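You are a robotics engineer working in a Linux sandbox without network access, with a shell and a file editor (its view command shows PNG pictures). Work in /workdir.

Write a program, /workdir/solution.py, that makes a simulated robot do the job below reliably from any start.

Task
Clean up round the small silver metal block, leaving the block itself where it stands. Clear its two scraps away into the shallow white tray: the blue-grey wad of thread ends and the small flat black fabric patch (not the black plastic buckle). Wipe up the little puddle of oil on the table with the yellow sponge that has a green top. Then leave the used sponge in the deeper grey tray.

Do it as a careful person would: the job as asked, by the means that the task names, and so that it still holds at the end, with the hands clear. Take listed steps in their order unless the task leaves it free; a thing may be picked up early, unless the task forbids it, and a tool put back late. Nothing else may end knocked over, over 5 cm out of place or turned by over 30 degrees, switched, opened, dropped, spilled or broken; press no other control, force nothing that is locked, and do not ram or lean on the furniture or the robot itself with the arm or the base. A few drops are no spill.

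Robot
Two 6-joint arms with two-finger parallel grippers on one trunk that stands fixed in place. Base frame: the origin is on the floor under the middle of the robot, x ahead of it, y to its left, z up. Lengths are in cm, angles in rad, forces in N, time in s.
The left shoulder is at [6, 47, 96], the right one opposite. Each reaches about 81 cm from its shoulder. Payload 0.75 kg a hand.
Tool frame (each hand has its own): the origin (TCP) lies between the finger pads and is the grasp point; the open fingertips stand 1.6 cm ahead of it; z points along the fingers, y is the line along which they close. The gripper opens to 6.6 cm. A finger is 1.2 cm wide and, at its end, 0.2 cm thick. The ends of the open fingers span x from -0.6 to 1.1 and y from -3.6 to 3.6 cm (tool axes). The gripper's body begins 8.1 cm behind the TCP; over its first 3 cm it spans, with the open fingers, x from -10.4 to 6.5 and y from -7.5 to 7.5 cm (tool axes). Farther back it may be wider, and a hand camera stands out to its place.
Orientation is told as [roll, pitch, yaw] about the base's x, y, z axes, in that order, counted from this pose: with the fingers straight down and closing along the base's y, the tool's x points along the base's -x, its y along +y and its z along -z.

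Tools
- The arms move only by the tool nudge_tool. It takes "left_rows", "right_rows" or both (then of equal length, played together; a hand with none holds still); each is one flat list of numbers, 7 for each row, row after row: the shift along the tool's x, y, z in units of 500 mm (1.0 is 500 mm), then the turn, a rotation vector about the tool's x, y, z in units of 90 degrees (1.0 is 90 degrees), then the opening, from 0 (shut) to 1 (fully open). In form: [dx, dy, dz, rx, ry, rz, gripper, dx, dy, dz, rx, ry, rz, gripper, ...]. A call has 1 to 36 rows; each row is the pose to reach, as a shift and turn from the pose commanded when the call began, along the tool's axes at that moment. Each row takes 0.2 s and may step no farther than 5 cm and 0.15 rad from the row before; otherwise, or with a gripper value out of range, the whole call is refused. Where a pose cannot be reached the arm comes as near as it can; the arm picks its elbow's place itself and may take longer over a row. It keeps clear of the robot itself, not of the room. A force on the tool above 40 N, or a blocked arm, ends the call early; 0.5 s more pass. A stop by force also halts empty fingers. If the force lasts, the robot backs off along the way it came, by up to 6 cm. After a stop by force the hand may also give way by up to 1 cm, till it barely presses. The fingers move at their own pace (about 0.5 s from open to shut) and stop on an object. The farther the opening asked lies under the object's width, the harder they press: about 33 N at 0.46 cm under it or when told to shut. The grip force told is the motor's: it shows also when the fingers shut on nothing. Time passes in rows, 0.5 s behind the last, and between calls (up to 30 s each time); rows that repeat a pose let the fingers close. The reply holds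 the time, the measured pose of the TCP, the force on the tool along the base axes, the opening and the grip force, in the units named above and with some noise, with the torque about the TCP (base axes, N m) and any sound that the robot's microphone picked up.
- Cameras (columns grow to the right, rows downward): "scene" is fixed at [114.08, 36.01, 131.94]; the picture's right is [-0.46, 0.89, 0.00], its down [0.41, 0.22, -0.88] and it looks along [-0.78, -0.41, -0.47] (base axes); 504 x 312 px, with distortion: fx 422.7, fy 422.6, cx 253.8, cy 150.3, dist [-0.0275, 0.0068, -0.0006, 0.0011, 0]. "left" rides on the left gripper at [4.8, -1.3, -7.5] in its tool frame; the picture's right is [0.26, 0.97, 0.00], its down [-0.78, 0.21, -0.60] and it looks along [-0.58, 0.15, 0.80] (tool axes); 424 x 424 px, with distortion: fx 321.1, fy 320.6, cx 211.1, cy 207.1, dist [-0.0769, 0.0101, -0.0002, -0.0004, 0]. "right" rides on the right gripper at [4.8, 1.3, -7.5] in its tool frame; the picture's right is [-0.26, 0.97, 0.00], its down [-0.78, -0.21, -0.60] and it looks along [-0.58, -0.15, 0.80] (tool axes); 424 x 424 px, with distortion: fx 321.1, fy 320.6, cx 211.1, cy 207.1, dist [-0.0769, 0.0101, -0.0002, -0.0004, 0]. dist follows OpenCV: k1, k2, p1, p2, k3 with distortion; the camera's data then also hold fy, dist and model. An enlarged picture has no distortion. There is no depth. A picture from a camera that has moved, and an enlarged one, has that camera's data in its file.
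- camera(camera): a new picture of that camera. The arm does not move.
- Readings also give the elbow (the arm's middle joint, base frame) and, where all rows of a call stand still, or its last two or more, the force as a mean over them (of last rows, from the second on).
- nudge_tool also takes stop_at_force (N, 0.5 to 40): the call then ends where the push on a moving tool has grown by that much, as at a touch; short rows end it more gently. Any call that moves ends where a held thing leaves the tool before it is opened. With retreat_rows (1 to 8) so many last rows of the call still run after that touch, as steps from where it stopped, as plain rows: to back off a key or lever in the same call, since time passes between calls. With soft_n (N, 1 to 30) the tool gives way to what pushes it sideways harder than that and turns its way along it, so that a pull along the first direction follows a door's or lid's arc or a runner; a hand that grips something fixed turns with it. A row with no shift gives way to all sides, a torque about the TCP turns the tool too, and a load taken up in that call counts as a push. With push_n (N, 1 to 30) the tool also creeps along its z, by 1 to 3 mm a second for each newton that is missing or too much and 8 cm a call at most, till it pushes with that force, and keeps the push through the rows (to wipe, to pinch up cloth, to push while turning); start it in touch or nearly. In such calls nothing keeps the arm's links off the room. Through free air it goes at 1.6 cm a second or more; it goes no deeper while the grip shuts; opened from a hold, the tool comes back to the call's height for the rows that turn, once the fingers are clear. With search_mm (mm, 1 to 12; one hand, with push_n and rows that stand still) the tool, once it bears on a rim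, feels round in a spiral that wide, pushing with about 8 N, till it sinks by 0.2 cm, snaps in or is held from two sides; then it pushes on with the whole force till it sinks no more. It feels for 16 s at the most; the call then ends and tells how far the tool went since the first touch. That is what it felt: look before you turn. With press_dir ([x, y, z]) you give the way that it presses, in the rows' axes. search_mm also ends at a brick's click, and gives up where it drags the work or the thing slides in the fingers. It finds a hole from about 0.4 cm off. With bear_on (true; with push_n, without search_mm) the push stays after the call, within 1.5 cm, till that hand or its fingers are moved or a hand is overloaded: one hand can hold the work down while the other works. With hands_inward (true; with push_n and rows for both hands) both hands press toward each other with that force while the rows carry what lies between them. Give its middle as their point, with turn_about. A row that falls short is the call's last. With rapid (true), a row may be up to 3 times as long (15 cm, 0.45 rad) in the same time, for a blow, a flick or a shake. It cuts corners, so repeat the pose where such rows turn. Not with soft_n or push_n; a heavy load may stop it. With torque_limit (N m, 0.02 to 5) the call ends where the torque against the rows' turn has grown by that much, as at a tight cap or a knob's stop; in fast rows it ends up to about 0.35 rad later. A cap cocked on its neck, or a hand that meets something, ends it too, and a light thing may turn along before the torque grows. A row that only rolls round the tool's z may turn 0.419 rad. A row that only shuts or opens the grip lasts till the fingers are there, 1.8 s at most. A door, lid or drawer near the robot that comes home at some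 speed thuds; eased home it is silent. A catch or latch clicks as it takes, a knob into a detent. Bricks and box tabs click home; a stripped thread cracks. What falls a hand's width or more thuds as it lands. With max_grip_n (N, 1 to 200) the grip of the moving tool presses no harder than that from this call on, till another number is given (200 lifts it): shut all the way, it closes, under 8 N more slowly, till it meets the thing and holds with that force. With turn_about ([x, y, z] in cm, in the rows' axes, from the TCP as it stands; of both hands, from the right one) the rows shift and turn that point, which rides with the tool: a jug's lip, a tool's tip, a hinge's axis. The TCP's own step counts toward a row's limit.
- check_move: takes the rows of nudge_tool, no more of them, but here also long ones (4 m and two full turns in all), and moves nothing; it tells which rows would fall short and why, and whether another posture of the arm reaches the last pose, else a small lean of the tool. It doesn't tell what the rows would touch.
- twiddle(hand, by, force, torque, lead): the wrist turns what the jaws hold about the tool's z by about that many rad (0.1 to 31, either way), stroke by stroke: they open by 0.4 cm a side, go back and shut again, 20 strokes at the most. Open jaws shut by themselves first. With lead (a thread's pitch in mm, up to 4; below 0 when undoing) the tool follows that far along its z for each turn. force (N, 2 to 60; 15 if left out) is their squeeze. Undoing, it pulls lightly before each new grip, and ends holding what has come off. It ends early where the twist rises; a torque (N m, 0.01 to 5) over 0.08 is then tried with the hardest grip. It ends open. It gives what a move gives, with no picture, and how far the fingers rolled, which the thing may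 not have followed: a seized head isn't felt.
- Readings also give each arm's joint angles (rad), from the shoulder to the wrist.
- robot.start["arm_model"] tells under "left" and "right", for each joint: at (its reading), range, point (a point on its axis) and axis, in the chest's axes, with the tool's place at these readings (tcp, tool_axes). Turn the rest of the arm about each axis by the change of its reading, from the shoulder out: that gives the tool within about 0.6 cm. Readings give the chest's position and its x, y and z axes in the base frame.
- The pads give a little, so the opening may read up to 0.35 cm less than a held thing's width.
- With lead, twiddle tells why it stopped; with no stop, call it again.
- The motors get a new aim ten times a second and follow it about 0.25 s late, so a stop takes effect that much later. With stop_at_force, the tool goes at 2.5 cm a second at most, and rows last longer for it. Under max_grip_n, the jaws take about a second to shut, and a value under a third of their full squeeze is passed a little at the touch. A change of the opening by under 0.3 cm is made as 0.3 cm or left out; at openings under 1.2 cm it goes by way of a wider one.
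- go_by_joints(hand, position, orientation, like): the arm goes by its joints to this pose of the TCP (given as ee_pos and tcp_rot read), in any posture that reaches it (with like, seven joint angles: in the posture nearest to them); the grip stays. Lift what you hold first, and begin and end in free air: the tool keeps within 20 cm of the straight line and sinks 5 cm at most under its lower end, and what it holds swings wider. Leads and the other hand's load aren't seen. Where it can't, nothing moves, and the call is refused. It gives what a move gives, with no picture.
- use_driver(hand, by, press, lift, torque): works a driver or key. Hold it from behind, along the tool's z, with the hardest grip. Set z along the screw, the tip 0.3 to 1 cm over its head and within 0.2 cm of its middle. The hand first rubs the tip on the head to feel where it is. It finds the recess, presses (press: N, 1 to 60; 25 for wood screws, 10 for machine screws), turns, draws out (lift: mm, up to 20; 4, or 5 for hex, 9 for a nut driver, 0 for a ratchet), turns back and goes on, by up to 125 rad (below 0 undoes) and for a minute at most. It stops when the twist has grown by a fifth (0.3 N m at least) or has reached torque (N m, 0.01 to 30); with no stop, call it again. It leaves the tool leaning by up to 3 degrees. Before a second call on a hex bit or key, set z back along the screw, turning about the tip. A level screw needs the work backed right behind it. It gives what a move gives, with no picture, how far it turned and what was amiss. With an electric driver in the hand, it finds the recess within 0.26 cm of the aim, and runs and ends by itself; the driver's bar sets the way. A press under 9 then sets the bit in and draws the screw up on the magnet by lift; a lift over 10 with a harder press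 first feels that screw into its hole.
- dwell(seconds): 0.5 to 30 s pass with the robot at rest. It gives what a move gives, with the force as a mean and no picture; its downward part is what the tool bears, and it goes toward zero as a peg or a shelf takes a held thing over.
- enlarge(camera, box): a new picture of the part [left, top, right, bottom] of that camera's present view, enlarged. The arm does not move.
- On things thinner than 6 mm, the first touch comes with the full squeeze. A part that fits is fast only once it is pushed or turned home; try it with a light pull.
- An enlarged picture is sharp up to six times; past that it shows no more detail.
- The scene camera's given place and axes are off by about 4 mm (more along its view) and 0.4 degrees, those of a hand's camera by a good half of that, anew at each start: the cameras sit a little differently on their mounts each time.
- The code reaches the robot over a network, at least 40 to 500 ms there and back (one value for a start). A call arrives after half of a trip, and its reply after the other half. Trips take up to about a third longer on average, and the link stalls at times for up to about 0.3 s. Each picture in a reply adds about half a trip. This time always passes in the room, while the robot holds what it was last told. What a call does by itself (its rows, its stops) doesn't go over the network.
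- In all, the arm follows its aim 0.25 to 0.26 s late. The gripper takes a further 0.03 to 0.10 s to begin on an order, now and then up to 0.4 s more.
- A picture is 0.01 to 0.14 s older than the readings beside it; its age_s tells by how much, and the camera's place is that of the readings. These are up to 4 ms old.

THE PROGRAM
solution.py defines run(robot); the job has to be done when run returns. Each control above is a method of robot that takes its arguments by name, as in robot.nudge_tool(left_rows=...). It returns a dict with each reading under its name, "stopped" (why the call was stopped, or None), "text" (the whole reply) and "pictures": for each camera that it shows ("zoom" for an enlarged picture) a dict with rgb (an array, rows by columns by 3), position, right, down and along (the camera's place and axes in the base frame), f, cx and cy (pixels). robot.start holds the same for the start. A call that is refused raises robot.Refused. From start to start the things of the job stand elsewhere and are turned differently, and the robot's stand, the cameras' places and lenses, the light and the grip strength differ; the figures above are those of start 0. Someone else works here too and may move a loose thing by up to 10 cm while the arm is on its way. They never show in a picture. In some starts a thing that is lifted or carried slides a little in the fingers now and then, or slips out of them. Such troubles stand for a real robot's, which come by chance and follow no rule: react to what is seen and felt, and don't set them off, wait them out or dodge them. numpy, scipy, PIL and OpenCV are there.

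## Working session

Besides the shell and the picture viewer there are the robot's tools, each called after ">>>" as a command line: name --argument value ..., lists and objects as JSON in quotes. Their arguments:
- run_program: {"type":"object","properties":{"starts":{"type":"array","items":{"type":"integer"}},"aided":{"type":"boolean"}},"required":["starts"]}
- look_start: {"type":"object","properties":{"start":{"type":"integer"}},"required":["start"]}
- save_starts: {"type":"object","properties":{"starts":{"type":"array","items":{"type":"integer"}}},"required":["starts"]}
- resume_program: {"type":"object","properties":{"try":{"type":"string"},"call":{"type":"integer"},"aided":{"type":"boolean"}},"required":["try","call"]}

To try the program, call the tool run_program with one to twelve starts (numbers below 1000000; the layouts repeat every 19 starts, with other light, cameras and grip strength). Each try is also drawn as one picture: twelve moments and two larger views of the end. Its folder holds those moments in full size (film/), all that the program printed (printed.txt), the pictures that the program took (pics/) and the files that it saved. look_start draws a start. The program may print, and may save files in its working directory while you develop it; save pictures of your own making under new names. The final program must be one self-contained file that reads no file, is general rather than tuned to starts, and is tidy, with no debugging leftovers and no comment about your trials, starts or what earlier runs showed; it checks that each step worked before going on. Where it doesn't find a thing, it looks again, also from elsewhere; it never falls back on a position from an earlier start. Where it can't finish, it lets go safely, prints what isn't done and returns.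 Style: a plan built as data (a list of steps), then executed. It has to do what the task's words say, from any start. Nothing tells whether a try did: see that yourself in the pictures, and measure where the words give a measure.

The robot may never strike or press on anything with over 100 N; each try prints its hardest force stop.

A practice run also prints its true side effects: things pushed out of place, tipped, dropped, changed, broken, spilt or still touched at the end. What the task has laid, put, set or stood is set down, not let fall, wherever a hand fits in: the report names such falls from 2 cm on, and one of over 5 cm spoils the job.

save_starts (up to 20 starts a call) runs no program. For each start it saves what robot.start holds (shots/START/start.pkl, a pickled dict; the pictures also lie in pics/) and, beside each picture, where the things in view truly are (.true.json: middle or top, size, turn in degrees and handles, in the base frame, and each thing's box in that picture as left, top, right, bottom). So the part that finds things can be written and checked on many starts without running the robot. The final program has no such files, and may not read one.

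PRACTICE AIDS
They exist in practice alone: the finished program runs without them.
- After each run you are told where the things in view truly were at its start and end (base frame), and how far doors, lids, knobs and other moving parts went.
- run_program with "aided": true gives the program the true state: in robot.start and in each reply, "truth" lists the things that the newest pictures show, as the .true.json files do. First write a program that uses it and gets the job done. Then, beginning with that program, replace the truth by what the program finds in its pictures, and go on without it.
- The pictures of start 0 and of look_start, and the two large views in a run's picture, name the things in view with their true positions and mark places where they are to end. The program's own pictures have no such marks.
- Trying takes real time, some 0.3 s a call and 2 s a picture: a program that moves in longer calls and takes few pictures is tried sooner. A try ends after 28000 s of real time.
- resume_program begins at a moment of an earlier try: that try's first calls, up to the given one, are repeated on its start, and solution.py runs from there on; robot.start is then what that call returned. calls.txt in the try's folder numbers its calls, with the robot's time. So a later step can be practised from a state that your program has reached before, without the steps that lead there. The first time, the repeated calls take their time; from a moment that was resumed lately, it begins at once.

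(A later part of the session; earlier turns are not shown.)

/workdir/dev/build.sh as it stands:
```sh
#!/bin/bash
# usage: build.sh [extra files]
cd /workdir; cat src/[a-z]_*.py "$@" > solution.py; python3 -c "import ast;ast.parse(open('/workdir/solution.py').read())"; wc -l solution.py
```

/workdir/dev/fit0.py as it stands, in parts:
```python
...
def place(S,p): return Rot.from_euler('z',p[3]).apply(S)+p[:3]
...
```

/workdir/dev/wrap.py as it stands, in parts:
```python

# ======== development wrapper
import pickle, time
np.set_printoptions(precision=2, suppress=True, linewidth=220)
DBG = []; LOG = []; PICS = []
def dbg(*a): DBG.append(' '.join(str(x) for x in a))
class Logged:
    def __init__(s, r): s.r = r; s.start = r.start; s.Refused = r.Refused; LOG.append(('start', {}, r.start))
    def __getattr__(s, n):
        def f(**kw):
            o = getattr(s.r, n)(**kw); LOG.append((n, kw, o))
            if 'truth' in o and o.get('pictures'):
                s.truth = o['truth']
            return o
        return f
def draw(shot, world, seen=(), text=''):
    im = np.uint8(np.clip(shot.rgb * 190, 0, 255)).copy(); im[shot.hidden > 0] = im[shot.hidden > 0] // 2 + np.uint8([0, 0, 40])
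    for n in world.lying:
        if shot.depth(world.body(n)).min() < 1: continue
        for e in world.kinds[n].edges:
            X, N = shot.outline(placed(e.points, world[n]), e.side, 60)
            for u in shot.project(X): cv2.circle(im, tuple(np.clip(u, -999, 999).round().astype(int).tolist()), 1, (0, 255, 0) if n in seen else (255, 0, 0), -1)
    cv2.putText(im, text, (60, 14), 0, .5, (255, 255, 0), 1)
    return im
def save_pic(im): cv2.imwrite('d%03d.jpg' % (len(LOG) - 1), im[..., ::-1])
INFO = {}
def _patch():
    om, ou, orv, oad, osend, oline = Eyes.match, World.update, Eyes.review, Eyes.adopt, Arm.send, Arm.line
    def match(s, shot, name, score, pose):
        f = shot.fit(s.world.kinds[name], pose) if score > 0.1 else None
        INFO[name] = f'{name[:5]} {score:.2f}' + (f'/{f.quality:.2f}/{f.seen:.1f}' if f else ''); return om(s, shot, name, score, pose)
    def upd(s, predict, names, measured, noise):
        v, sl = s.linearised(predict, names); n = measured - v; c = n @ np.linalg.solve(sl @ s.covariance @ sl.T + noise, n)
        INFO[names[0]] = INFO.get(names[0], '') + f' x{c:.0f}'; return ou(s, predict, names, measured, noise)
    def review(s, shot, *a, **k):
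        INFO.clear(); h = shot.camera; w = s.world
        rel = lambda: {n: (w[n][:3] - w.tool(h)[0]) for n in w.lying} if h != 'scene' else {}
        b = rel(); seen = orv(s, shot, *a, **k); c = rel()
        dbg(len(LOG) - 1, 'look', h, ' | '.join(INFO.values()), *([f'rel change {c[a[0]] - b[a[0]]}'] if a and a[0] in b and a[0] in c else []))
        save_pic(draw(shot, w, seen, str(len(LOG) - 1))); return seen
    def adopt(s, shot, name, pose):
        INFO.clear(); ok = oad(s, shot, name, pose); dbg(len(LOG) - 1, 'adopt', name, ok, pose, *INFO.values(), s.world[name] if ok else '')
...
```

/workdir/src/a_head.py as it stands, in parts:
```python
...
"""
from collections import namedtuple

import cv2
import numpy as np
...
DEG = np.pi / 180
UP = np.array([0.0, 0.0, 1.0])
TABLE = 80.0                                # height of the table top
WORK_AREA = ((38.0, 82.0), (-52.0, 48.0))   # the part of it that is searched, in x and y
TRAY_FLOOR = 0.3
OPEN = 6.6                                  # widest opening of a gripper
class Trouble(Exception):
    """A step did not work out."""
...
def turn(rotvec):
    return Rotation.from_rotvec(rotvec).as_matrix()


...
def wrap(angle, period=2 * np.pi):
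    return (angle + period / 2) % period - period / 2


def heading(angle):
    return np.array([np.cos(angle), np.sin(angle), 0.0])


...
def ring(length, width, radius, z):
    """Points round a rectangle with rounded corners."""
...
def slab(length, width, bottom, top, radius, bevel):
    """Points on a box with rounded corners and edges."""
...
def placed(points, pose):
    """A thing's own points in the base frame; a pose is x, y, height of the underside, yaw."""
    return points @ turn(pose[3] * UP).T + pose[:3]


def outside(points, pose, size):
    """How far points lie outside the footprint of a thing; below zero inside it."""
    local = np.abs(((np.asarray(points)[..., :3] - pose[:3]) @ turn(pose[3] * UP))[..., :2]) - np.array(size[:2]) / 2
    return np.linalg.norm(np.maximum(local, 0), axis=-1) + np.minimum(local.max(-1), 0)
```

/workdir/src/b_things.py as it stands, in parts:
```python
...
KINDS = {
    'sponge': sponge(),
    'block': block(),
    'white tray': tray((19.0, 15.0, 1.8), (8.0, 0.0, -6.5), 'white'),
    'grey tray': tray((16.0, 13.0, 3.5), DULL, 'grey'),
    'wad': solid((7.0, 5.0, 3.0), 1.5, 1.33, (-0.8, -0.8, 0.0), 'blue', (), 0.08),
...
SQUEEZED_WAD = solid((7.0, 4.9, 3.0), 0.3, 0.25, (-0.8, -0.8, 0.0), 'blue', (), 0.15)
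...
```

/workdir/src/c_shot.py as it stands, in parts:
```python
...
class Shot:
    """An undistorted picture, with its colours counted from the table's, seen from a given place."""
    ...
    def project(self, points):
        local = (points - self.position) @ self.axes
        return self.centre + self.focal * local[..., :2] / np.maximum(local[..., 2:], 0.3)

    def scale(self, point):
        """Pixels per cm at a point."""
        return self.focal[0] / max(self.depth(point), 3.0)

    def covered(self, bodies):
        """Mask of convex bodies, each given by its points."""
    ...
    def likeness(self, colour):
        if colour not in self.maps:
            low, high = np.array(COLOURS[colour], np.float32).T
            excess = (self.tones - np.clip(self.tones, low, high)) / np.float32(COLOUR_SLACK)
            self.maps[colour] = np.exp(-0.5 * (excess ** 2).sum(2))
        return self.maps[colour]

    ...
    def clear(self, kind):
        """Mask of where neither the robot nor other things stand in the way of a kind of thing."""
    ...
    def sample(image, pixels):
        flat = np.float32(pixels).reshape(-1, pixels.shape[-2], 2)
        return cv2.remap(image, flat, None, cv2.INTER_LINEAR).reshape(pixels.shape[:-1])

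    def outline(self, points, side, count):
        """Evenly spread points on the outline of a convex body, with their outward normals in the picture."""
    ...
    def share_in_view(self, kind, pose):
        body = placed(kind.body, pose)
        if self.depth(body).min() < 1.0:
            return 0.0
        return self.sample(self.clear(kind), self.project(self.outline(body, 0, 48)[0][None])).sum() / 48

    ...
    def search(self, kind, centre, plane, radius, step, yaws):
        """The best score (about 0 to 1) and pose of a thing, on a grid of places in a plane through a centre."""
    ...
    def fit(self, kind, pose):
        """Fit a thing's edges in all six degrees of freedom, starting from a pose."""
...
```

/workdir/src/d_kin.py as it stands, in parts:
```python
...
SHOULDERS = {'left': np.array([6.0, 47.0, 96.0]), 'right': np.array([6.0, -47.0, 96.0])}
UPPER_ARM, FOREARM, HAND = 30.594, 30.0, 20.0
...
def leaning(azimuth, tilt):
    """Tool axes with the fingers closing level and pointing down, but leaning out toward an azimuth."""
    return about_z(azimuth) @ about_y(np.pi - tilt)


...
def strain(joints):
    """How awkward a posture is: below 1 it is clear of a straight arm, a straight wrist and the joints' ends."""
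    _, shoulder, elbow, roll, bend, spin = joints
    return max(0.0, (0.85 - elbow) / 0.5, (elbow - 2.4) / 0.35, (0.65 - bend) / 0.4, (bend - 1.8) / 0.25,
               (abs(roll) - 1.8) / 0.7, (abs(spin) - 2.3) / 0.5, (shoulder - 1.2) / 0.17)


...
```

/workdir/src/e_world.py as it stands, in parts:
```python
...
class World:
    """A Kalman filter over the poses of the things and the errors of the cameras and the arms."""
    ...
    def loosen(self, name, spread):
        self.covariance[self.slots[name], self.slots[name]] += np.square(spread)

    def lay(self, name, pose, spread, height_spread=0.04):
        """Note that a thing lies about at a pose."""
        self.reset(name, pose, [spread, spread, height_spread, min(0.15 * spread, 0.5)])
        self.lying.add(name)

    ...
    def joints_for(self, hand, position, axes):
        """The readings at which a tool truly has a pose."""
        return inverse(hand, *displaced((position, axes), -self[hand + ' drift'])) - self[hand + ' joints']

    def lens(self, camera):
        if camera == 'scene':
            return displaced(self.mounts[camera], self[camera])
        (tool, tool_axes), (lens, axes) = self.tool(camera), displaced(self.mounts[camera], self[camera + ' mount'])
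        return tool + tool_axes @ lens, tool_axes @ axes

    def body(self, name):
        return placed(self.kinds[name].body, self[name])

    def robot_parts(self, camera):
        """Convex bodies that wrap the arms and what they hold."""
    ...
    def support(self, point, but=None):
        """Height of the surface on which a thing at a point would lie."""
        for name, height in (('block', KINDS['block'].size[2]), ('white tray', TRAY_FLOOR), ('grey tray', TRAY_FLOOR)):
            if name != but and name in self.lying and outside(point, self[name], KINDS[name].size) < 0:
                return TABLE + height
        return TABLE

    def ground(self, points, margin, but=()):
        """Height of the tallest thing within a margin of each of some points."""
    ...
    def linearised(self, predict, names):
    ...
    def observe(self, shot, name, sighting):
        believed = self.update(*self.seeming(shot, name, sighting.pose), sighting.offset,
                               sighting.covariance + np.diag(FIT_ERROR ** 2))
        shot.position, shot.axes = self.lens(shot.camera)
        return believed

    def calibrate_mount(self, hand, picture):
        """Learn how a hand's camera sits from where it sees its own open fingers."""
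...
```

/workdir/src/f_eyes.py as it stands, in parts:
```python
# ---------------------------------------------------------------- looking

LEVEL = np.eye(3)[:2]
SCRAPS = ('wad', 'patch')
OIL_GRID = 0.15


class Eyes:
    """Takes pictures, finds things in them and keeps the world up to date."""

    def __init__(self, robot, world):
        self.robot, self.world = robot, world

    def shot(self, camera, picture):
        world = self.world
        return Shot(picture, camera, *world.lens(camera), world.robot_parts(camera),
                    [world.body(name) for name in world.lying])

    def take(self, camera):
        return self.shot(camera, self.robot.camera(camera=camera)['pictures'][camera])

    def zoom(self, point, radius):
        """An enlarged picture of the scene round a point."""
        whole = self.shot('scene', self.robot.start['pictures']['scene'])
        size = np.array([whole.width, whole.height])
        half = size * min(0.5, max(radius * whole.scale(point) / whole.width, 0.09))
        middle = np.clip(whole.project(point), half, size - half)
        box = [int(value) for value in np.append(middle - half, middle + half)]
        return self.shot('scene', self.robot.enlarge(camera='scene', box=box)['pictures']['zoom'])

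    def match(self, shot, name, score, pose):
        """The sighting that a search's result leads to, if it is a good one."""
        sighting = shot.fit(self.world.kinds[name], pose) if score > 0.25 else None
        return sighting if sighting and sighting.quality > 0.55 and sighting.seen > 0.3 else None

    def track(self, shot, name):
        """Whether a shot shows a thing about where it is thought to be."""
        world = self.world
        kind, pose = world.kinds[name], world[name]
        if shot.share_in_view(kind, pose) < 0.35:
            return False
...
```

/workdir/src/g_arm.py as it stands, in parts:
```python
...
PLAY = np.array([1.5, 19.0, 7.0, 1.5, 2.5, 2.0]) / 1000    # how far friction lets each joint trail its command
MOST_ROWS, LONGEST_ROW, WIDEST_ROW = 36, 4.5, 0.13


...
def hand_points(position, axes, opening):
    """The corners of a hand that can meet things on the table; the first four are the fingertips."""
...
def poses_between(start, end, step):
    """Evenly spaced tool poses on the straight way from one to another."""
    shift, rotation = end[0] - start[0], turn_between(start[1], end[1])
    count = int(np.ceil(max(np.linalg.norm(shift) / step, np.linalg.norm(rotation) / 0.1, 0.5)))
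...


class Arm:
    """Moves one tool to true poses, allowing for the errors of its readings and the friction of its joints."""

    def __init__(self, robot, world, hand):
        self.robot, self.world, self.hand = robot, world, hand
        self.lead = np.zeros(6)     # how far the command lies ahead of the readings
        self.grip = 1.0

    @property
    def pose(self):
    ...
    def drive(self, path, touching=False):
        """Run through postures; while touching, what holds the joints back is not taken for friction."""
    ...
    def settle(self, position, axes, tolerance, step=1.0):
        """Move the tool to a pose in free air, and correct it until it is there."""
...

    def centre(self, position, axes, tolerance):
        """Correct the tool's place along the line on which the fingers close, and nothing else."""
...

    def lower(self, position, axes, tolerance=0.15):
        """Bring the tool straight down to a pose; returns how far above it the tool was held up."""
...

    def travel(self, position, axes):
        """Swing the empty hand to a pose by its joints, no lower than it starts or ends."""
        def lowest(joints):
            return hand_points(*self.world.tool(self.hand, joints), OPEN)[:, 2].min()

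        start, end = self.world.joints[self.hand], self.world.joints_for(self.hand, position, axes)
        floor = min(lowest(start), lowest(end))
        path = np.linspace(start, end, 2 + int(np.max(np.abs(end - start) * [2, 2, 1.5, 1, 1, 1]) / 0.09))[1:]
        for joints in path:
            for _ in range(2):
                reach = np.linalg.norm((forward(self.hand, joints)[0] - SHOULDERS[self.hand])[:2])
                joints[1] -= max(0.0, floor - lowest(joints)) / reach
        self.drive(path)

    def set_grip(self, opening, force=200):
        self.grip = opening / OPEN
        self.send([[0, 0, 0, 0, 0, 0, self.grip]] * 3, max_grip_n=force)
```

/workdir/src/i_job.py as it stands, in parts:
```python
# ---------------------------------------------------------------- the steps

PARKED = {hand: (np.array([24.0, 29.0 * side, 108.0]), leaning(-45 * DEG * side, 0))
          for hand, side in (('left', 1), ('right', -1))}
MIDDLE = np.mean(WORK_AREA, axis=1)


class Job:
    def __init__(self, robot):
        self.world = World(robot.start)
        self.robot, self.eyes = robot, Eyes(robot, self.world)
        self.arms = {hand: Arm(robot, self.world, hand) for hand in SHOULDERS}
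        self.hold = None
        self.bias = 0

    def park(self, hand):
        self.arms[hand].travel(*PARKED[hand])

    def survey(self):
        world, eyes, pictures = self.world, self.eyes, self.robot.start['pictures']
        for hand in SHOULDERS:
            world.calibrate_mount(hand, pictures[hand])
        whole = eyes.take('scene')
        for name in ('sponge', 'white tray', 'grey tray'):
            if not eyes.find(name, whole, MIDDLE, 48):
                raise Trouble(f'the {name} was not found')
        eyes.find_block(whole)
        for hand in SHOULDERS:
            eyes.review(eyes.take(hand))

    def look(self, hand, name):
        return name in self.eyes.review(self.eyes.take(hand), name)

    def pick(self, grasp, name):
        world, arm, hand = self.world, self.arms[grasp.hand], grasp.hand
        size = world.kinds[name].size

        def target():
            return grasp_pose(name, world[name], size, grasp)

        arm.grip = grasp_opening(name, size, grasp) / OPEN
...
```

View /tmp/s.png

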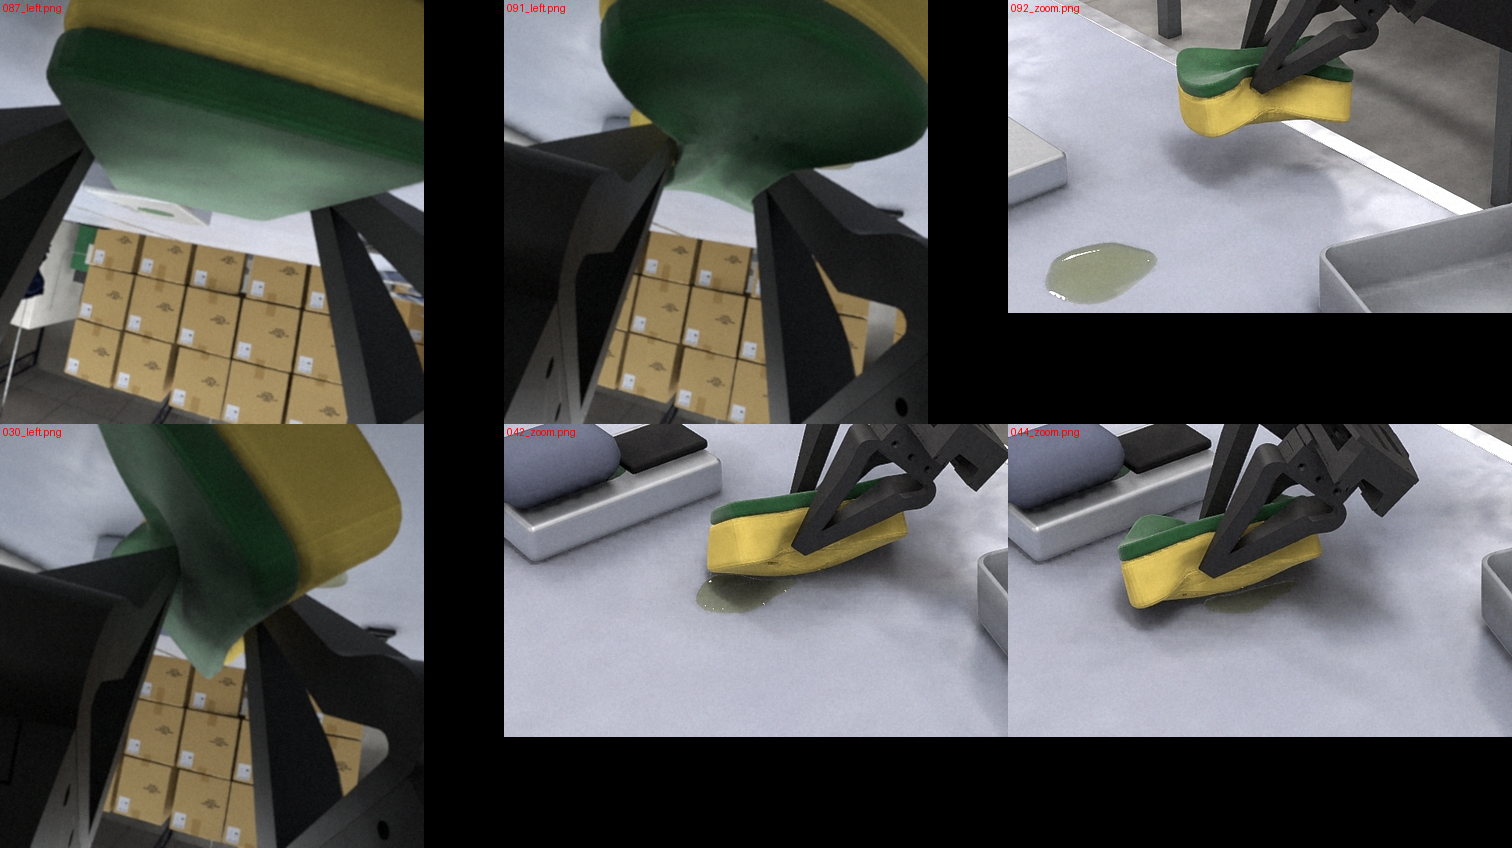

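```bash
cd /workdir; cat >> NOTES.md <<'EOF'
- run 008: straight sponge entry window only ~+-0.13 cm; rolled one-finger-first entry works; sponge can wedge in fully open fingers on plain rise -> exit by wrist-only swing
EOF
cp -r src /tmp/src_before_job
python3 - <<'EOF'
import re
def sub(path, old, new, count=1):
    s = open(path).read(); assert old in s, (path, old); open(path, 'w').write(s.replace(old, new, count))

# ---- eyes
p = '/workdir/src/f_eyes.py'
open(p, 'w').write('''# ---------------------------------------------------------------- looking

LEVEL = np.eye(3)[:2]
MIDDLE = np.append(np.mean(WORK_AREA, axis=1), TABLE)
EVERYWHERE = 56.0       # radius of a search that takes in the whole work area
NEARBY = 14.0           # radius of a search for a thing that was moved or dropped
SCRAPS = ('wad', 'patch')
CARRIED = SCRAPS + ('sponge',)
OIL_GRID = 0.15


def same_place(pose, other, distance, angle):
    return np.linalg.norm(pose[:2] - other[:2]) < distance and abs(wrap(pose[3] - other[3], np.pi)) < angle


class Eyes:
    """Takes pictures, finds things in them and keeps the world up to date."""

    def __init__(self, robot, world):
        self.robot, self.world = robot, world

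    def shot(self, camera, picture):
        world = self.world
        return Shot(picture, camera, *world.lens(camera), world.robot_parts(camera),
                    [world.body(name) for name in world.lying])

    def take(self, camera):
        return self.shot(camera, self.robot.camera(camera=camera)['pictures'][camera])

    def zoom(self, point, radius):
        """An enlarged picture of the scene round a point."""
        whole = self.shot('scene', self.robot.start['pictures']['scene'])
        size = np.array([whole.width, whole.height])
        half = size * min(0.5, max(radius * whole.scale(point[:3]) / whole.width, 0.09))
        middle = np.clip(whole.project(point[:3]), half, size - half)
        box = [int(value) for value in np.append(middle - half, middle + half)]
        return self.shot('scene', self.robot.enlarge(camera='scene', box=box)['pictures']['zoom'])

    def closer(self, shot, point, radius):
        return self.zoom(point, radius) if shot.camera == 'scene' else shot

    def match(self, shot, name, score, pose, quality=0.55, seen=0.3):
        """The sighting that a search's result leads to, if it is a good one."""
        sighting = shot.fit(self.world.kinds[name], pose) if score > 0.25 else None
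        return sighting if sighting and sighting.quality > quality and sighting.seen > seen else None

    def track(self, shot, name, wanted=True):
        """Whether a shot shows a thing about where it is thought to be; a mere landmark has to show clearly."""
        world = self.world
        kind, pose = world.kinds[name], world[name]
        least_radius, quality, seen = (2.5, 0.55, 0.15) if wanted else (1.0, 0.7, 0.3)
        if shot.share_in_view(kind, pose) < seen:
            return False
        across = np.linalg.svd((pose[:3] - shot.position)[None])[2][1:]
        doubt = world.doubt(shot, name)
        radius = np.clip(3 * np.sqrt(np.linalg.eigvalsh(across @ doubt[:3, :3] @ across.T)[-1]), least_radius, 8.0)
        turns = np.arange(1, 2 + min(int(np.sqrt(doubt[5, 5]) / (2.5 * DEG)), 10)) * 6 * DEG
        yaws = pose[3] + np.concatenate([[0], turns, -turns])
        score, pose = shot.search(kind, pose[:3], across, radius, max(0.25, radius / 14), yaws)
        sighting = self.match(shot, name, score, pose, quality, seen)
        if sighting is None:
            return False
        world.loosen(name, [0.03, 0.03, 0, 0.2 * DEG])
        if world.observe(shot, name, sighting):
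            return True
        world.loosen(name, [1.0, 1.0, 0.05, 10 * DEG])
        return world.observe(shot, name, sighting)

    def look(self, hand, name=None):
        """Learn where a hand is from what its camera shows, and tell whether it shows one thing in its place."""
        shot = self.take(hand)
        for other in KINDS:
            if other != name and other in self.world.lying:
                self.track(shot, other, wanted=False)
        return name in self.world.lying and self.track(shot, name)

    def candidates(self, shot, name, centre, radius):
        """Scores and poses of the places round a centre where a shot may show a thing, the best first."""
        world, kind, found = self.world, self.world.kinds[name], []
        tile = 14.0 if shot.camera == 'scene' and radius > NEARBY else 7.0
        line = np.arange(-np.ceil(radius / tile - 0.5), np.ceil(radius / tile - 0.5) + 1) * tile
        yaws = np.arange(0, 180, 15 if kind.size[0] < 9 else 7.5) * DEG
        standing = [] if name in CARRIED else world.lying - {name, *CARRIED}
        (near, far), (right, left) = WORK_AREA
        for middle in (np.array([centre[0] + x, centre[1] + y, TABLE]) for x in line for y in line):
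            if not (near - 3 < middle[0] < far + 3 and right - 3 < middle[1] < left + 3):
                continue
            if shot.covered([middle + slab(tile, tile, 0, 1, 0.1, 0.1)]).any():
                score, pose = shot.search(kind, middle, LEVEL, tile / 2, 0.7, yaws)
                pose = self.rested(shot, name, pose)
                if same_place(pose, np.append(centre[:3], 0), radius, np.pi) and all(
                        outside(pose, world[other], KINDS[other].size) > 2 for other in standing):
                    found.append((score, pose))
        return sorted(found, key=lambda candidate: -candidate[0])

    def rested(self, shot, name, pose):
        """A pose on the table, moved along the line of sight onto whatever stands in that line."""
        if name in CARRIED:
            middle = pose[:3] + self.world.kinds[name].size[2] / 2 * UP
            sight = (shot.position - middle) / (shot.position - middle)[2]
            for height in (KINDS['block'].size[2], TRAY_FLOOR):
                if self.world.support(pose[:3] + height * sight) >= TABLE + height:
                    return pose + np.append(height * sight, 0)
        return pose

    def adopt(self, shot, name, pose):
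        """Whether a shot shows a thing near a pose; if that is a new place, it replaces what was known."""
        world, kind = self.world, self.world.kinds[name]
        pose = shot.search(kind, pose[:3], LEVEL, 3.0, 0.4, np.arange(0, 180, 6) * DEG)[1]
        if name in world.lying and same_place(pose, world[name], 0.8, 8 * DEG) and self.track(shot, name):
            return True
        yaws = pose[3] + np.arange(-4, 5, 2) * DEG
        sighting = self.match(shot, name, *shot.search(kind, pose[:3], LEVEL, 0.8, 0.2, yaws))
        if sighting is not None:
            world.lay(name, sighting.pose, 4.0)
        return sighting is not None and world.observe(shot, name, sighting)

    def find(self, shot, name, centre, radius):
        """Look for a thing round a centre in a wide picture, and make sure of it in a close one."""
        return any(self.adopt(self.closer(shot, pose, 8 + KINDS[name].size[0] / 2), name, pose)
                   for score, pose in self.candidates(shot, name, centre, radius)[:3] if score > 0.3)

    def find_again(self, name):
        """Whether the scene shows a thing in its place or near it."""
        pose = self.world[name]
        return self.find(self.zoom(pose, NEARBY + KINDS[name].size[0] / 2), name, pose, NEARBY)

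    def find_block(self, shot):
        """The block is what looks most like it and has the two scraps on it or close by."""
        scraps = [self.candidates(shot, name, MIDDLE, EVERYWHERE) for name in SCRAPS]

        def rating(candidate):
            return candidate[0] + sum(max((score * np.exp(-(np.linalg.norm((pose - candidate[1])[:2]) / 15) ** 2)
                                           for score, pose in found), default=0) for found in scraps)
        best = sorted(self.candidates(shot, 'block', MIDDLE, EVERYWHERE), key=rating)[-1:]
        return any(self.adopt(self.closer(shot, pose, 16), 'block', pose) for _, pose in best)

    def bare(self, shot, points):
        """Which of some points of the table a shot shows, with nothing in the way."""
        things = [placed(self.world.kinds[name].body * [1.1, 1.1, 1.05], self.world[name]) for name in self.world.lying]
        return shot.sample(np.float32(1 - (shot.hidden | shot.covered(things))), shot.project(points)) > 0.9

    def oil(self, shot, centre, radius):
        """The points of the oiliest stretch of table round a centre."""
        line = np.arange(-radius, radius + 0.01, OIL_GRID)
        grid = np.stack(np.meshgrid(centre[0] + line, centre[1] + line, [TABLE]), -1)[:, :, 0]
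        pixels = shot.project(grid)
        oily = np.uint8(self.bare(shot, grid) & (shot.sample(shot.likeness('oil'), pixels) > 0.5))
        count, labels = cv2.connectedComponents(cv2.morphologyEx(oily, cv2.MORPH_OPEN, np.ones((2, 2))))
        tint = np.minimum(shot.sample(shot.tones[..., 2].copy(), pixels), 0)
        weights = np.bincount(labels.ravel(), tint.ravel() ** 4)
        return grid[labels == (1 + np.argmax(weights[1:]) if count > 1 else -1)]


''')

# ---- arm
p = '/workdir/src/g_arm.py'
sub(p, "MOST_ROWS, LONGEST_ROW, WIDEST_ROW = 36, 4.5, 0.13\n", "MOST_ROWS, LONGEST_ROW = 36, 4.5\nSAFE_HEIGHT = TABLE + 8.0                                  # above this a hand meets nothing\n")
s = open(p).read()
i, j = s.index("    def travel(self"), s.index("    def set_grip(self")
s = s[:i] + '''    def lean_out(self, angle):
        """Swing the fingers forward and up by the wrist alone, which keeps them from straying sideways."""
        self.drive([self.world.joints_for(self.hand, *leaned(self.pose, part)) for part in np.linspace(0, angle, 6)[1:]])

    def raised(self, joints):
        """A posture with the shoulder lifted until the whole hand is at a safe height."""
        joints = joints.copy()
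        for _ in range(3):
            position, axes = self.world.tool(self.hand, joints)
            lack = max(0.0, SAFE_HEIGHT - hand_points(position, axes, OPEN)[:, 2].min())
            joints[1] -= lack / np.linalg.norm((position - SHOULDERS[self.hand])[:2])
        return joints

    def travel(self, position, axes):
        """Swing the empty hand to a pose by its joints, at a safe height."""
        start, end = self.world.joints[self.hand], self.world.joints_for(self.hand, position, axes)
        path = np.linspace(start, end, 2 + int(np.max(np.abs(end - start) * [2, 2, 1.5, 1, 1, 1]) / 0.09))
        self.drive([self.raised(joints) for joints in path] + [end])

''' + s[j:]
s = s.replace('''class Arm:
''', '''def leaned(pose, angle):
    """A tool pose turned about the wrist so that the fingers lean farther out."""
    axes = turn(-angle * pose[1][:, 1]) @ pose[1]
    return pose[0] + HAND * (axes[:, 2] - pose[1][:, 2]), axes


class Arm:
''')
open(p, 'w').write(s)

# ---- choosing
open('/workdir/src/h_choose.py', 'w').write('''# ---------------------------------------------------------------- choosing grasps and ways

# How a thing is taken: the gap between the fingertips and its underside, how far the fingers open beyond its
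# width, the grip force, the least opening with the thing well in the grip, the turns of the hand from its long
# side, the likeliest first, and the best lean of the hand.
Handling = namedtuple('Handling', 'gap room force least_width turns tilt')
HANDLING = {
    'wad': Handling(0.5, 1.6, 10, 0.8, (0, 10, -10, 20, -20, 30, -30), 35),
    'patch': Handling(0.0, 1.4, 8, 2.8, (0, 5, -5, 90, 85, 95), 20),
    'sponge': Handling(1.0, 0.1, 9, 1.5, (0,), 45),
}
Grasp = namedtuple('Grasp', 'cost hand turn tilt')
Hold = namedtuple('Hold', 'name grasp offset')      # offset: the middle of the thing's underside in the tool frame
Way = namedtuple('Way', 'cost poses')               # the poses through which a held thing goes once it is down
NO_WAY = Way(np.inf, [])
TILTS = range(0, 61, 5)
NEAR_LOOK, FAR_LOOK = (5.5, 4.0), (11.0, 9.0)       # how far behind and above a grasp the hand looks at it
CLEARANCE = 2.0                                     # under a carried thing
EXIT_LEAN = 7 * DEG                                 # takes the fingers nearly out from beside the sponge
RUB = (2.6, 1.2)                                    # half the length and width of the oval that the sponge rubs
PRESS = 0.5                                         # how far the sponge is aimed below the table top


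def grasp_pose(name, pose, grasp):
    """The tool pose that puts the finger pads on the middle of a thing's sides."""
    gap, azimuth = HANDLING[name].gap, pose[3] + grasp.turn
    cos, sin = np.cos(grasp.tilt), np.sin(grasp.tilt)
    height = gap + 1.6 * cos + 1.1 * sin
    ahead = min((height - 0.4 * sin - (gap + KINDS[name].size[2]) / 2) / cos, 1.5) * sin - 0.4 * cos
    return pose[:3] + height * UP - ahead * heading(azimuth), leaning(azimuth, grasp.tilt)


def grasp_opening(name, grasp):
    return min(OPEN, KINDS[name].size[int(abs(np.cos(grasp.turn)) > 0.7)] + HANDLING[name].room)


def hold_of(name, pose, grasp, tool):
    """How a thing sits in the hand once the fingers have shut on it and drawn it to their middle."""
    return Hold(name, grasp, (pose[:3] - tool[0]) @ tool[1] * [1, 0, 1])


def tool_for(hold, pose):
    """The tool pose that brings a held thing to a pose."""
    axes = leaning(pose[3] + hold.grasp.turn, hold.grasp.tilt)
    return pose[:3] - axes @ hold.offset, axes


def backed(pose, offset):
    """A tool pose drawn back and raised."""
    return pose[0] - offset[0] * np.cross(pose[1][:, 1], UP) + offset[1] * UP, pose[1]


def hand_clearance(world, tool, name, grasp):
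    """How far a hand at a thing stays above the table and the other things; its fingertips may come closer."""
    points = hand_points(*tool, grasp_opening(name, grasp))
    gaps = points[:, 2] - world.ground(points, 0.7, [name])
    return min(gaps[4:].min(), gaps[:4].min() + 1.0)


def worst_strain(world, hand, tools):
    return max(strain(world.joints_for(hand, *tool)) for tool in tools)


def look_out(world, hand, tool):
    """The farthest pose behind a grasp from which the hand can come straight to it."""
    near = backed(tool, NEAR_LOOK)
    way = [near] + poses_between(near, backed(tool, FAR_LOOK), 1.5)
    return [pose for k, pose in enumerate(way) if k == 0 or worst_strain(world, hand, way[1:k + 1]) < 1][-1]


def grasps(world, hand, name, pose, tilts):
    """The best way in which a hand can take a thing at a pose, for each lean that has one."""
    handling = HANDLING[name]
    for tilt in tilts:
        found = []
        for rank, angle in enumerate(handling.turns):
            for flip in (0, 180):
                grasp = Grasp(0, hand, (angle + flip) * DEG, tilt * DEG)
                tool = grasp_pose(name, pose, grasp)
                load = worst_strain(world, hand, [tool, backed(tool, (0, 4)), backed(tool, NEAR_LOOK)])
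                gap = hand_clearance(world, tool, name, grasp) if load < 1 else 0
                if gap > 0.2:
                    cost = load ** 2 + 0.08 * rank + abs(tilt - handling.tilt) / 40 + max(0, 1 - gap)
                    found.append(grasp._replace(cost=cost))
        yield from sorted(found)[:1]


def carry_path(world, hold, start, end):
    """The tool poses that carry a held thing level from above one pose to above another, clear of the rest."""
    tools = [tool_for(hold, np.array([pose[0], pose[1], TABLE, pose[3]])) for pose in (start, end)]
    tools[1:] = poses_between(*tools, 2.0)
    size = KINDS[hold.name].size
    underside = placed(np.vstack([ring(size[0] * k, size[1], 0.5, 0) for k in (0.4, 1)]),
                       np.array([0, 0, 0, -hold.grasp.turn])) @ leaning(0, hold.grasp.tilt) + hold.offset
    points = np.vstack([np.vstack([underside @ axes.T + position, hand_points(position, axes, OPEN)])
                        for position, axes in tools])
    lift = np.max(world.ground(points, 1.2, [hold.name]) - points[:, 2]) + CLEARANCE
    return [backed(tool, (0, lift)) for tool in tools]


def best_way(world, hold, start, ways):
    """Of some ways, the best to which the hand can carry its thing from a pose."""
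    hand, rated = hold.grasp.hand, []
    for cost, poses in ways:
        tools = [tool_for(hold, pose) for pose in poses[::max(1, len(poses) // 4)]]
        load = worst_strain(world, hand, tools + [backed(tools[0], (0, 4)), leaned(tools[0], EXIT_LEAN)])
        if load < 1:
            gap = min(hand_clearance(world, tool, hold.name, hold.grasp) for tool in tools)
            cost += load ** 2 + 0.25 * abs(wrap(poses[0][3] - start[3])) + max(0, 1 - gap) + 2 * max(0, -gap)
            rated.append(Way(cost, poses))
    for way in sorted(rated, key=lambda way: way.cost)[:200]:
        path = carry_path(world, hold, start, way.poses[0])
        if worst_strain(world, hand, path) < max(1.0, worst_strain(world, hand, path[:1]) + 0.05):
            return way
    return NO_WAY


def best_grasp(world, hand, name, legs):
    """The grasp that suits a thing best, together with the legs of its journey, each a list of ways."""
    best = None
    for grasp in sorted(grasps(world, hand, name, world[name], TILTS)):
        pose, cost = world[name], grasp.cost
        hold = hold_of(name, pose, grasp, grasp_pose(name, pose, grasp))
        for ways in legs:
            way = best_way(world, hold, pose, ways) if best is None or cost < best.cost else NO_WAY
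            if way is NO_WAY:
                break
            pose, cost = way.poses[-1], cost + way.cost
        else:
            best = min(best or grasp._replace(cost=cost), grasp._replace(cost=cost))
    return best


def room_round(world, name, pose, but=()):
    """The gap between a thing at a pose and the other things."""
    size = KINDS[name].size
    rim = placed(np.vstack([ring(size[0] * k, size[1], 0.5, 0) for k in (0.4, 1)]), pose)
    return min([outside(rim, world[other], KINDS[other].size).min()
                for other in world.lying - {name, *but}], default=np.inf)


def margin_in(world, name, pose, tray):
    """The gap between a thing at a pose and the inside of a tray's wall."""
    size = KINDS[name].size
    return -outside(placed(ring(size[0], size[1], 0.5, 0), pose), world[tray], np.array(KINDS[tray].size) - 1.2).max()


def tray_ways(world, name, tray):
    """Places for a thing in a tray; the first scrap keeps to one end, to leave room for the second."""
    first = name in SCRAPS and all(margin_in(world, scrap, world[scrap], tray) < 0 for scrap in SCRAPS if scrap != name)
    ways = []
    for x, y, angle in product(range(-5, 6), range(-3, 4), range(0, 360, 10)):
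        pose = np.append(placed(np.array([x, y, TRAY_FLOOR]), world[tray]), world[tray][3] + angle * DEG)
        margin = margin_in(world, name, pose, tray)
        if margin > 0.7:
            margin = min(margin, room_round(world, name, pose, [tray]) - 0.5)
            ways.append(Way(0.5 * max(0, 2.3 - margin) ** 2 - 0.2 * first * abs(x), [pose]))
    return ways


def table_ways(world, name, hand, puddle):
    """Places on the bare, dry table from which a hand can take a thing well."""
    ways = []
    for x, y, angle in product(range(44, 60, 3), range(-18, 19, 3), range(0, 180, 15)):
        pose = np.array([x, y, TABLE, angle * DEG])
        room = min(room_round(world, name, pose), outside(puddle, pose, KINDS[name].size).min(initial=np.inf))
        for grasp in grasps(world, hand, name, pose, [HANDLING[name].tilt] if room > 2 else []):
            cost = 2 * grasp.cost + 0.2 * max(0, 4 - room) + 0.02 * np.linalg.norm((pose - world[name])[:2])
            ways += [Way(cost, [pose + [0, 0, 0, flip]]) for flip in (0, np.pi)]
    return ways


def wiping_ways(world, oil):
    """Ovals in which the sponge rubs over some points of the table."""
    ways, middle = [], (oil.min(0) + oil.max(0)) / 2
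    phases = np.linspace(-np.pi, np.pi, 13)
    oval = np.column_stack([RUB[0] * np.cos(phases), RUB[1] * np.sin(phases), np.zeros_like(phases)])
    for x, y, angle in product((-2, 0, 2), (-1, 0, 1), range(0, 360, 10)):
        poses = [np.append(point, angle * DEG) for point in placed(oval + [x, y, 0], np.append(middle, angle * DEG))]
        room = min(room_round(world, 'sponge', pose) for pose in poses[::3])
        if room > 1:
            ways.append(Way(0.3 * max(0, 3 - room) ** 2 + 0.25 * abs(x) + 0.6 * abs(y), poses))
    return ways


''')
sub('/workdir/src/a_head.py', "from collections import namedtuple\n", "from collections import namedtuple\nfrom itertools import product\n")

open('/workdir/src/i_job.py', 'w').write('''# ---------------------------------------------------------------- the steps

PARKED = {hand: (np.array([24.0, 29.0 * side, 108.0]), leaning(-45 * DEG * side, 0))
          for hand, side in (('left', 1), ('right', -1))}
HOMES = {'wad': 'white tray', 'patch': 'white tray', 'sponge': 'grey tray'}
FINGERTIP = np.array([0.9, 3.3, 1.72])
EMPTY = 0.2             # an opening below which the fingers hold nothing
ATTEMPTS = 6


def other_hand(hand):
    return 'left' if hand == 'right' else 'right'


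class Job:
    def __init__(self, robot):
        self.world = World(robot.start)
        self.eyes = Eyes(robot, self.world)
        self.arms = {hand: Arm(robot, self.world, hand) for hand in SHOULDERS}
        self.hold = None
        self.puddle = np.zeros((0, 3))      # where oil was seen
        for hand in SHOULDERS:
            self.world.calibrate_mount(hand, robot.start['pictures'][hand])

    # ---- finding

    def park(self, *hands):
        for hand in hands:
            if np.linalg.norm(self.arms[hand].pose[0] - PARKED[hand][0]) > 4:
                self.arms[hand].travel(*PARKED[hand])

    def views(self, *points):
        """Pictures of some points of the table: of the scene, and then through each hand from nearby."""
        self.park(*SHOULDERS)
        yield self.eyes.take('scene')
        for point, hand in product(points, SHOULDERS):
            azimuth = np.arctan2(*(point[:3] - SHOULDERS[hand])[1::-1])
            spot = np.array([point[0], point[1], TABLE + 20])
            poses = [(spot - back * heading(azimuth), leaning(azimuth, tilt * DEG))
                     for back, tilt in ((15, 0), (23, 10), (33, 20))]
            for pose in [pose for pose in poses if worst_strain(self.world, hand, [pose]) < 1][:1]:
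                self.park(other_hand(hand))
                self.arms[hand].travel(*pose)
                self.eyes.look(hand)
                yield self.eyes.take(hand)

    def locate(self, name, centre, radius):
        points = [centre] if radius < EVERYWHERE else [MIDDLE + [-6, y, 0] for y in (24, 0, -24)]
        if not any(self.eyes.find(shot, name, centre, radius) for shot in self.views(*points)):
            raise Trouble(f'the {name} was not found')

    def survey(self):
        world, eyes = self.world, self.eyes
        for name in ('sponge', 'white tray', 'grey tray'):
            self.locate(name, MIDDLE, EVERYWHERE)
        if not any(eyes.find_block(shot) for shot in self.views(MIDDLE)):
            raise Trouble('the block was not found')
        for name in SCRAPS:
            self.locate(name, world['block'], NEARBY)
        for hand in SHOULDERS:
            eyes.look(hand)

    def find_puddle(self):
        block = self.world['block']
        for shot in self.views(block):
            oil = self.eyes.oil(shot, block, 22)
            if len(oil):
                oil = self.eyes.oil(self.eyes.closer(shot, oil.mean(0), 13), oil.mean(0), 6)
            if len(oil) * OIL_GRID ** 2 > 3:
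                return oil
        raise Trouble('the oil was not found')

    def oil_left(self):
        """The points of the puddle and round it that are not seen to be clean."""
        middle = self.puddle.mean(0)
        shot = self.eyes.zoom(middle, 13)
        return np.vstack([self.eyes.oil(shot, middle, 5), self.puddle[~self.eyes.bare(shot, self.puddle)]])

    def is_home(self, name):
        return name in self.world.lying and margin_in(self.world, name, self.world[name], HOMES[name]) > -0.5

    # ---- handling

    @property
    def arm(self):
        """The arm that holds a thing."""
        return self.arms[self.hold.grasp.hand]

    def held_pose(self):
        position, axes = self.arm.pose
        return np.append(position + axes @ self.hold.offset, np.arctan2(-axes[0, 1], axes[1, 1]) - self.hold.grasp.turn)

    def take(self, name, legs):
        """Get a thing into the hand nearest its tray; if need be, the other hand first lays it within reach."""
        world = self.world
        hand = min(SHOULDERS, key=lambda hand: np.linalg.norm(SHOULDERS[hand] - world[HOMES[name]][:3]))
        grasp = best_grasp(world, hand, name, legs)
        if grasp is None:
            ways = table_ways(world, name, hand, self.puddle)
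            self.pick(name, best_grasp(world, other_hand(hand), name, [ways]))
            self.put(self.carry(ways).poses[0])
            grasp = best_grasp(world, hand, name, legs)
        self.pick(name, grasp)

    def pick(self, name, grasp):
        if grasp is None:
            raise Trouble(f'the {name} lies where it cannot be taken')
        world, hand, handling = self.world, grasp.hand, HANDLING[name]
        arm, planned = self.arms[hand], world[name]

        def target():
            return grasp_pose(name, world[name], grasp)

        def aim():
            if not (self.eyes.look(hand, name) and same_place(world[name], planned, 2.5, 15 * DEG)):
                raise Trouble(f'the {name} is not where it was')

        self.park(other_hand(hand))
        arm.grip = grasp_opening(name, grasp) / OPEN
        arm.travel(*look_out(world, hand, target()))
        aim()
        arm.settle(*backed(target(), NEAR_LOOK), 0.5, step=2.0)
        aim()
        arm.settle(*backed(target(), (0, KINDS[name].size[2] - handling.gap + 0.9)), 0.5)
        aim()
        if name == 'sponge':
            self.straddle(arm, *target())
        else:
            arm.centre(*target(), 0.2)
            arm.lower(*target())
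        arm.set_grip(0, handling.force)
        if arm.opening < handling.least_width:
            arm.set_grip(grasp_opening(name, grasp))
            raise Trouble(f'the fingers did not get a good hold of the {name}')
        position, axes = arm.pose
        self.hold = hold_of(name, world[name], grasp, arm.pose)
        world.held[hand] = (world.body(name) - position) @ axes
        world.lying.discard(name)

    def straddle(self, arm, position, axes):
        """Get the fingers round the sponge, which only just fits: one goes in first and nudges it into line."""
        def pose(side, rise, push, roll):
            tip, rolled = FINGERTIP * [1, -side, 1], turn(side * roll * DEG * np.cross(axes[:, 1], UP)) @ axes
            return position + (axes - rolled) @ tip + rise * UP + side * push * axes[:, 1], rolled

        depth = KINDS['sponge'].size[2] - HANDLING['sponge'].gap + 0.1
        side = min((1, -1), key=lambda side: worst_strain(self.world, arm.hand, [pose(side, depth, 0, 12)]))
        arm.settle(*pose(side, depth + 0.9, -0.4, 12), 0.4)
        arm.lower(*pose(side, depth - 0.6, -0.4, 12))
        arm.line(pose(side, depth - 0.6, 0.2, 12), step=0.3)
        arm.line(pose(side, depth - 1.0, 0.7, 0), step=0.2)
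        arm.lower(*pose(side, 0, 0.7, 0))

    def check_hold(self):
        if self.arm.opening < EMPTY:
            raise Trouble(f'the {self.hold.name} slipped from the fingers')

    def carry(self, ways):
        """Bring the held thing above the start of the best of some ways, and return that way."""
        arm, start = self.arm, self.held_pose()
        way = best_way(self.world, self.hold, start, ways)
        if way is NO_WAY:
            raise Trouble(f'there is no place within reach for the {self.hold.name}')
        path = carry_path(self.world, self.hold, start, way.poses[0])
        for _ in range(3):
            if arm.pose[0][2] < path[0][0][2] - 0.3:
                arm.line(path[0], step=1.0)
                self.check_hold()
        arm.line(path[-1])
        self.check_hold()
        return way

    def put(self, pose):
        """Set the held thing down at a pose, let go and make sure that it lies there."""
        world, arm, (name, grasp, _) = self.world, self.arm, self.hold
        position, axes = tool_for(self.hold, pose)
        arm.line((position + 1.2 * UP, axes), step=1.0)
        arm.lower(position, axes, 0.3)
        self.check_hold()
        self.let_go()
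        arm.travel(*look_out(world, arm.hand, (position, axes)))
        if not self.eyes.look(arm.hand, name):
            self.locate(name, pose, NEARBY)

    def let_go(self):
        arm, (name, grasp, _) = self.arm, self.hold
        self.note_release()
        arm.set_grip(grasp_opening(name, grasp))
        if name == 'sponge':
            arm.lean_out(EXIT_LEAN)
        arm.line(backed(arm.pose, (0, KINDS[name].size[2] - HANDLING[name].gap + 1)), step=0.7)

    def note_release(self):
        """From now on the held thing is taken to lie under the hand."""
        world, name, pose = self.world, self.hold.name, self.held_pose()
        pose[2] = world.support(pose)
        if name == 'wad':
            world.kinds[name] = SQUEEZED_WAD
        world.lay(name, pose, 0.7)
        del world.held[self.hold.grasp.hand]
        self.hold = None

    # ---- the steps of the plan

    def store(self, name):
        """Put a thing in its tray."""
        world, tray = self.world, HOMES[name]
        if self.is_home(name):
            return
        if self.hold is None:
            self.take(name, [tray_ways(world, name, tray)])
        way = aimed_at = None
        for _ in range(4):
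            if not self.eyes.find_again(tray):
                raise Trouble(f'the {tray} is not where it was')
            if way and same_place(world[tray], aimed_at, 0.7, 4 * DEG):
                self.put(way.poses[0])
                break
            aimed_at, way = world[tray], self.carry(tray_ways(world, name, tray))
        if not self.is_home(name):
            raise Trouble(f'the {name} did not come to lie in the {tray}')

    def wipe(self):
        """Rub the sponge over the oil until none is seen."""
        world = self.world
        if not len(self.puddle):
            self.puddle = self.find_puddle()
        oil = self.oil_left()
        for _ in range(5):
            if len(oil) * OIL_GRID ** 2 < 0.1:
                return
            if self.hold is None:
                self.take('sponge', [wiping_ways(world, oil), tray_ways(world, 'sponge', HOMES['sponge'])])
            poses = self.carry(wiping_ways(world, oil)).poses
            oval = [backed(tool_for(self.hold, pose), (0, -PRESS)) for pose in poses]
            self.arm.lower(*oval[0])
            self.arm.line(*oval[1:] * 3, touching=True)
            self.check_hold()
            aside = poses[0] - np.append(6 * heading(poses[0][3] + self.hold.grasp.turn), 0)
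            self.carry([Way(0, [aside])])
            oil = self.oil_left()
        raise Trouble('some oil is left on the table')

    def inspect(self):
        """Take the hands away and see that everything lies in its tray."""
        self.look_round()
        for name in HOMES:
            self.store(name)
        self.park(*SHOULDERS)

    # ---- getting over trouble

    def look_round(self):
        """Find anew whatever was found before."""
        self.park(*SHOULDERS)
        for name in KINDS:
            if name in self.world.lying and not self.eyes.find_again(name) and name != 'block':
                self.locate(name, self.world[name], NEARBY)

    def free_hands(self):
        """Set down what is held where it was taken from, and take the hands away."""
        if self.hold and self.arm.opening < EMPTY:
            self.note_release()
        elif self.hold:
            self.put(self.carry([Way(0, [self.world[self.hold.name]])]).poses[0])
        self.park(*SHOULDERS)


PLAN = [
    ('find the things', Job.survey, ()),
    ('put the wad of thread ends in the white tray', Job.store, ('wad',)),
    ('put the fabric patch in the white tray', Job.store, ('patch',)),
    ('wipe up the oil', Job.wipe, ()),
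    ('put the sponge in the grey tray', Job.store, ('sponge',)),
    ('check the work', Job.inspect, ()),
]


def run(robot):
    job = Job(robot)
    for index, (words, step, arguments) in enumerate(PLAN):
        for attempt in range(ATTEMPTS):
            try:
                if attempt:
                    job.free_hands()
                    job.look_round()
                step(job, *arguments)
                break
            except (Trouble, robot.Refused) as trouble:
                print(f'Trying to {words}: {trouble}.')
        else:
            job.free_hands()
            print('Not done: ' + '; '.join(words for words, _, _ in PLAN[index:]) + '.')
            return
    print('The job is done.')
''')

open('/workdir/dev/wrap.py', 'w').write('''

# ======== development wrapper
import pickle, time, traceback
np.set_printoptions(precision=2, suppress=True, linewidth=220)
DBG = []; LOG = []; INFO = {}; STATE = {'depth': 0}
def dbg(*a): DBG.append(' '.join(str(x) for x in a))
class Logged:
    def __init__(s, r): s.r = r; s.start = r.start; s.Refused = r.Refused; LOG.append(('start', {}, r.start)); s.truth = r.start.get('truth', []); STATE['r'] = s
    def __getattr__(s, n):
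        def f(**kw):
            o = getattr(s.r, n)(**kw); LOG.append((n, kw, o)); s.truth = o.get('truth', [])
            return o
        return f
NAMES = {'wad': 'wad', 'patch': 'patch', 'sponge': 'sponge', 'white tray': 'drip tray', 'grey tray': 'grey tray', 'block': 'cassette'}
def tru(name):
    t = [t for t in STATE['r'].truth if NAMES[name] in t['name'] and 'centre' in t]
    return f"T{t[0]['centre']}^{t[0].get('top_z', '')}" if t else ''
def draw(shot, world, seen=(), text='', points=None):
    im = np.uint8(np.clip(shot.rgb * 190, 0, 255)).copy(); im[shot.hidden > 0] = np.uint8(im[shot.hidden > 0] * 0.8) + np.uint8([0, 0, 30])
    for n in world.lying:
        if shot.depth(world.body(n)).min() < 1: continue
        for e in world.kinds[n].edges:
            X, N = shot.outline(placed(e.points, world[n]), e.side, 60)
            for u in shot.project(X): cv2.circle(im, tuple(np.clip(u, -999, 999).round().astype(int).tolist()), 1, (0, 255, 0) if n in seen else (255, 0, 0), -1)
    if points is not None and len(points):
        for u in shot.project(points[::3]): cv2.circle(im, tuple(np.clip(u, -999, 999).round().astype(int).tolist()), 0, (255, 0, 255), -1)
    cv2.putText(im, text, (60, 14), 0, .5, (255, 255, 0), 1)
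    return im
def save_pic(im): cv2.imwrite('d%03d.jpg' % (len(LOG) - 1), im[..., ::-1])
def _patch():
    om, ou, olook, oad, osend, oline, otrack, oshot, ooil = Eyes.match, World.update, Eyes.look, Eyes.adopt, Arm.send, Arm.line, Eyes.track, Eyes.shot, Eyes.oil
    def shot(s, *a): STATE['shot'] = oshot(s, *a); STATE['seen'] = []; return STATE['shot']
    def track(s, shot, name, **k):
        ok = otrack(s, shot, name, **k); STATE['seen'] += [name] * ok; return ok
    def match(s, shot, name, score, pose, *a):
        f = shot.fit(s.world.kinds[name], pose) if score > 0.1 else None
        INFO[name] = f'{name[:5]} {score:.2f}' + (f'/{f.quality:.2f}/{f.seen:.1f}' if f else ''); return om(s, shot, name, score, pose, *a)
    def upd(s, predict, names, measured, noise):
        v, sl = s.linearised(predict, names); n = measured - v; c = n @ np.linalg.solve(sl @ s.covariance @ sl.T + noise, n)
        INFO[names[0]] = INFO.get(names[0], '') + f' x{c:.0f}'; return ou(s, predict, names, measured, noise)
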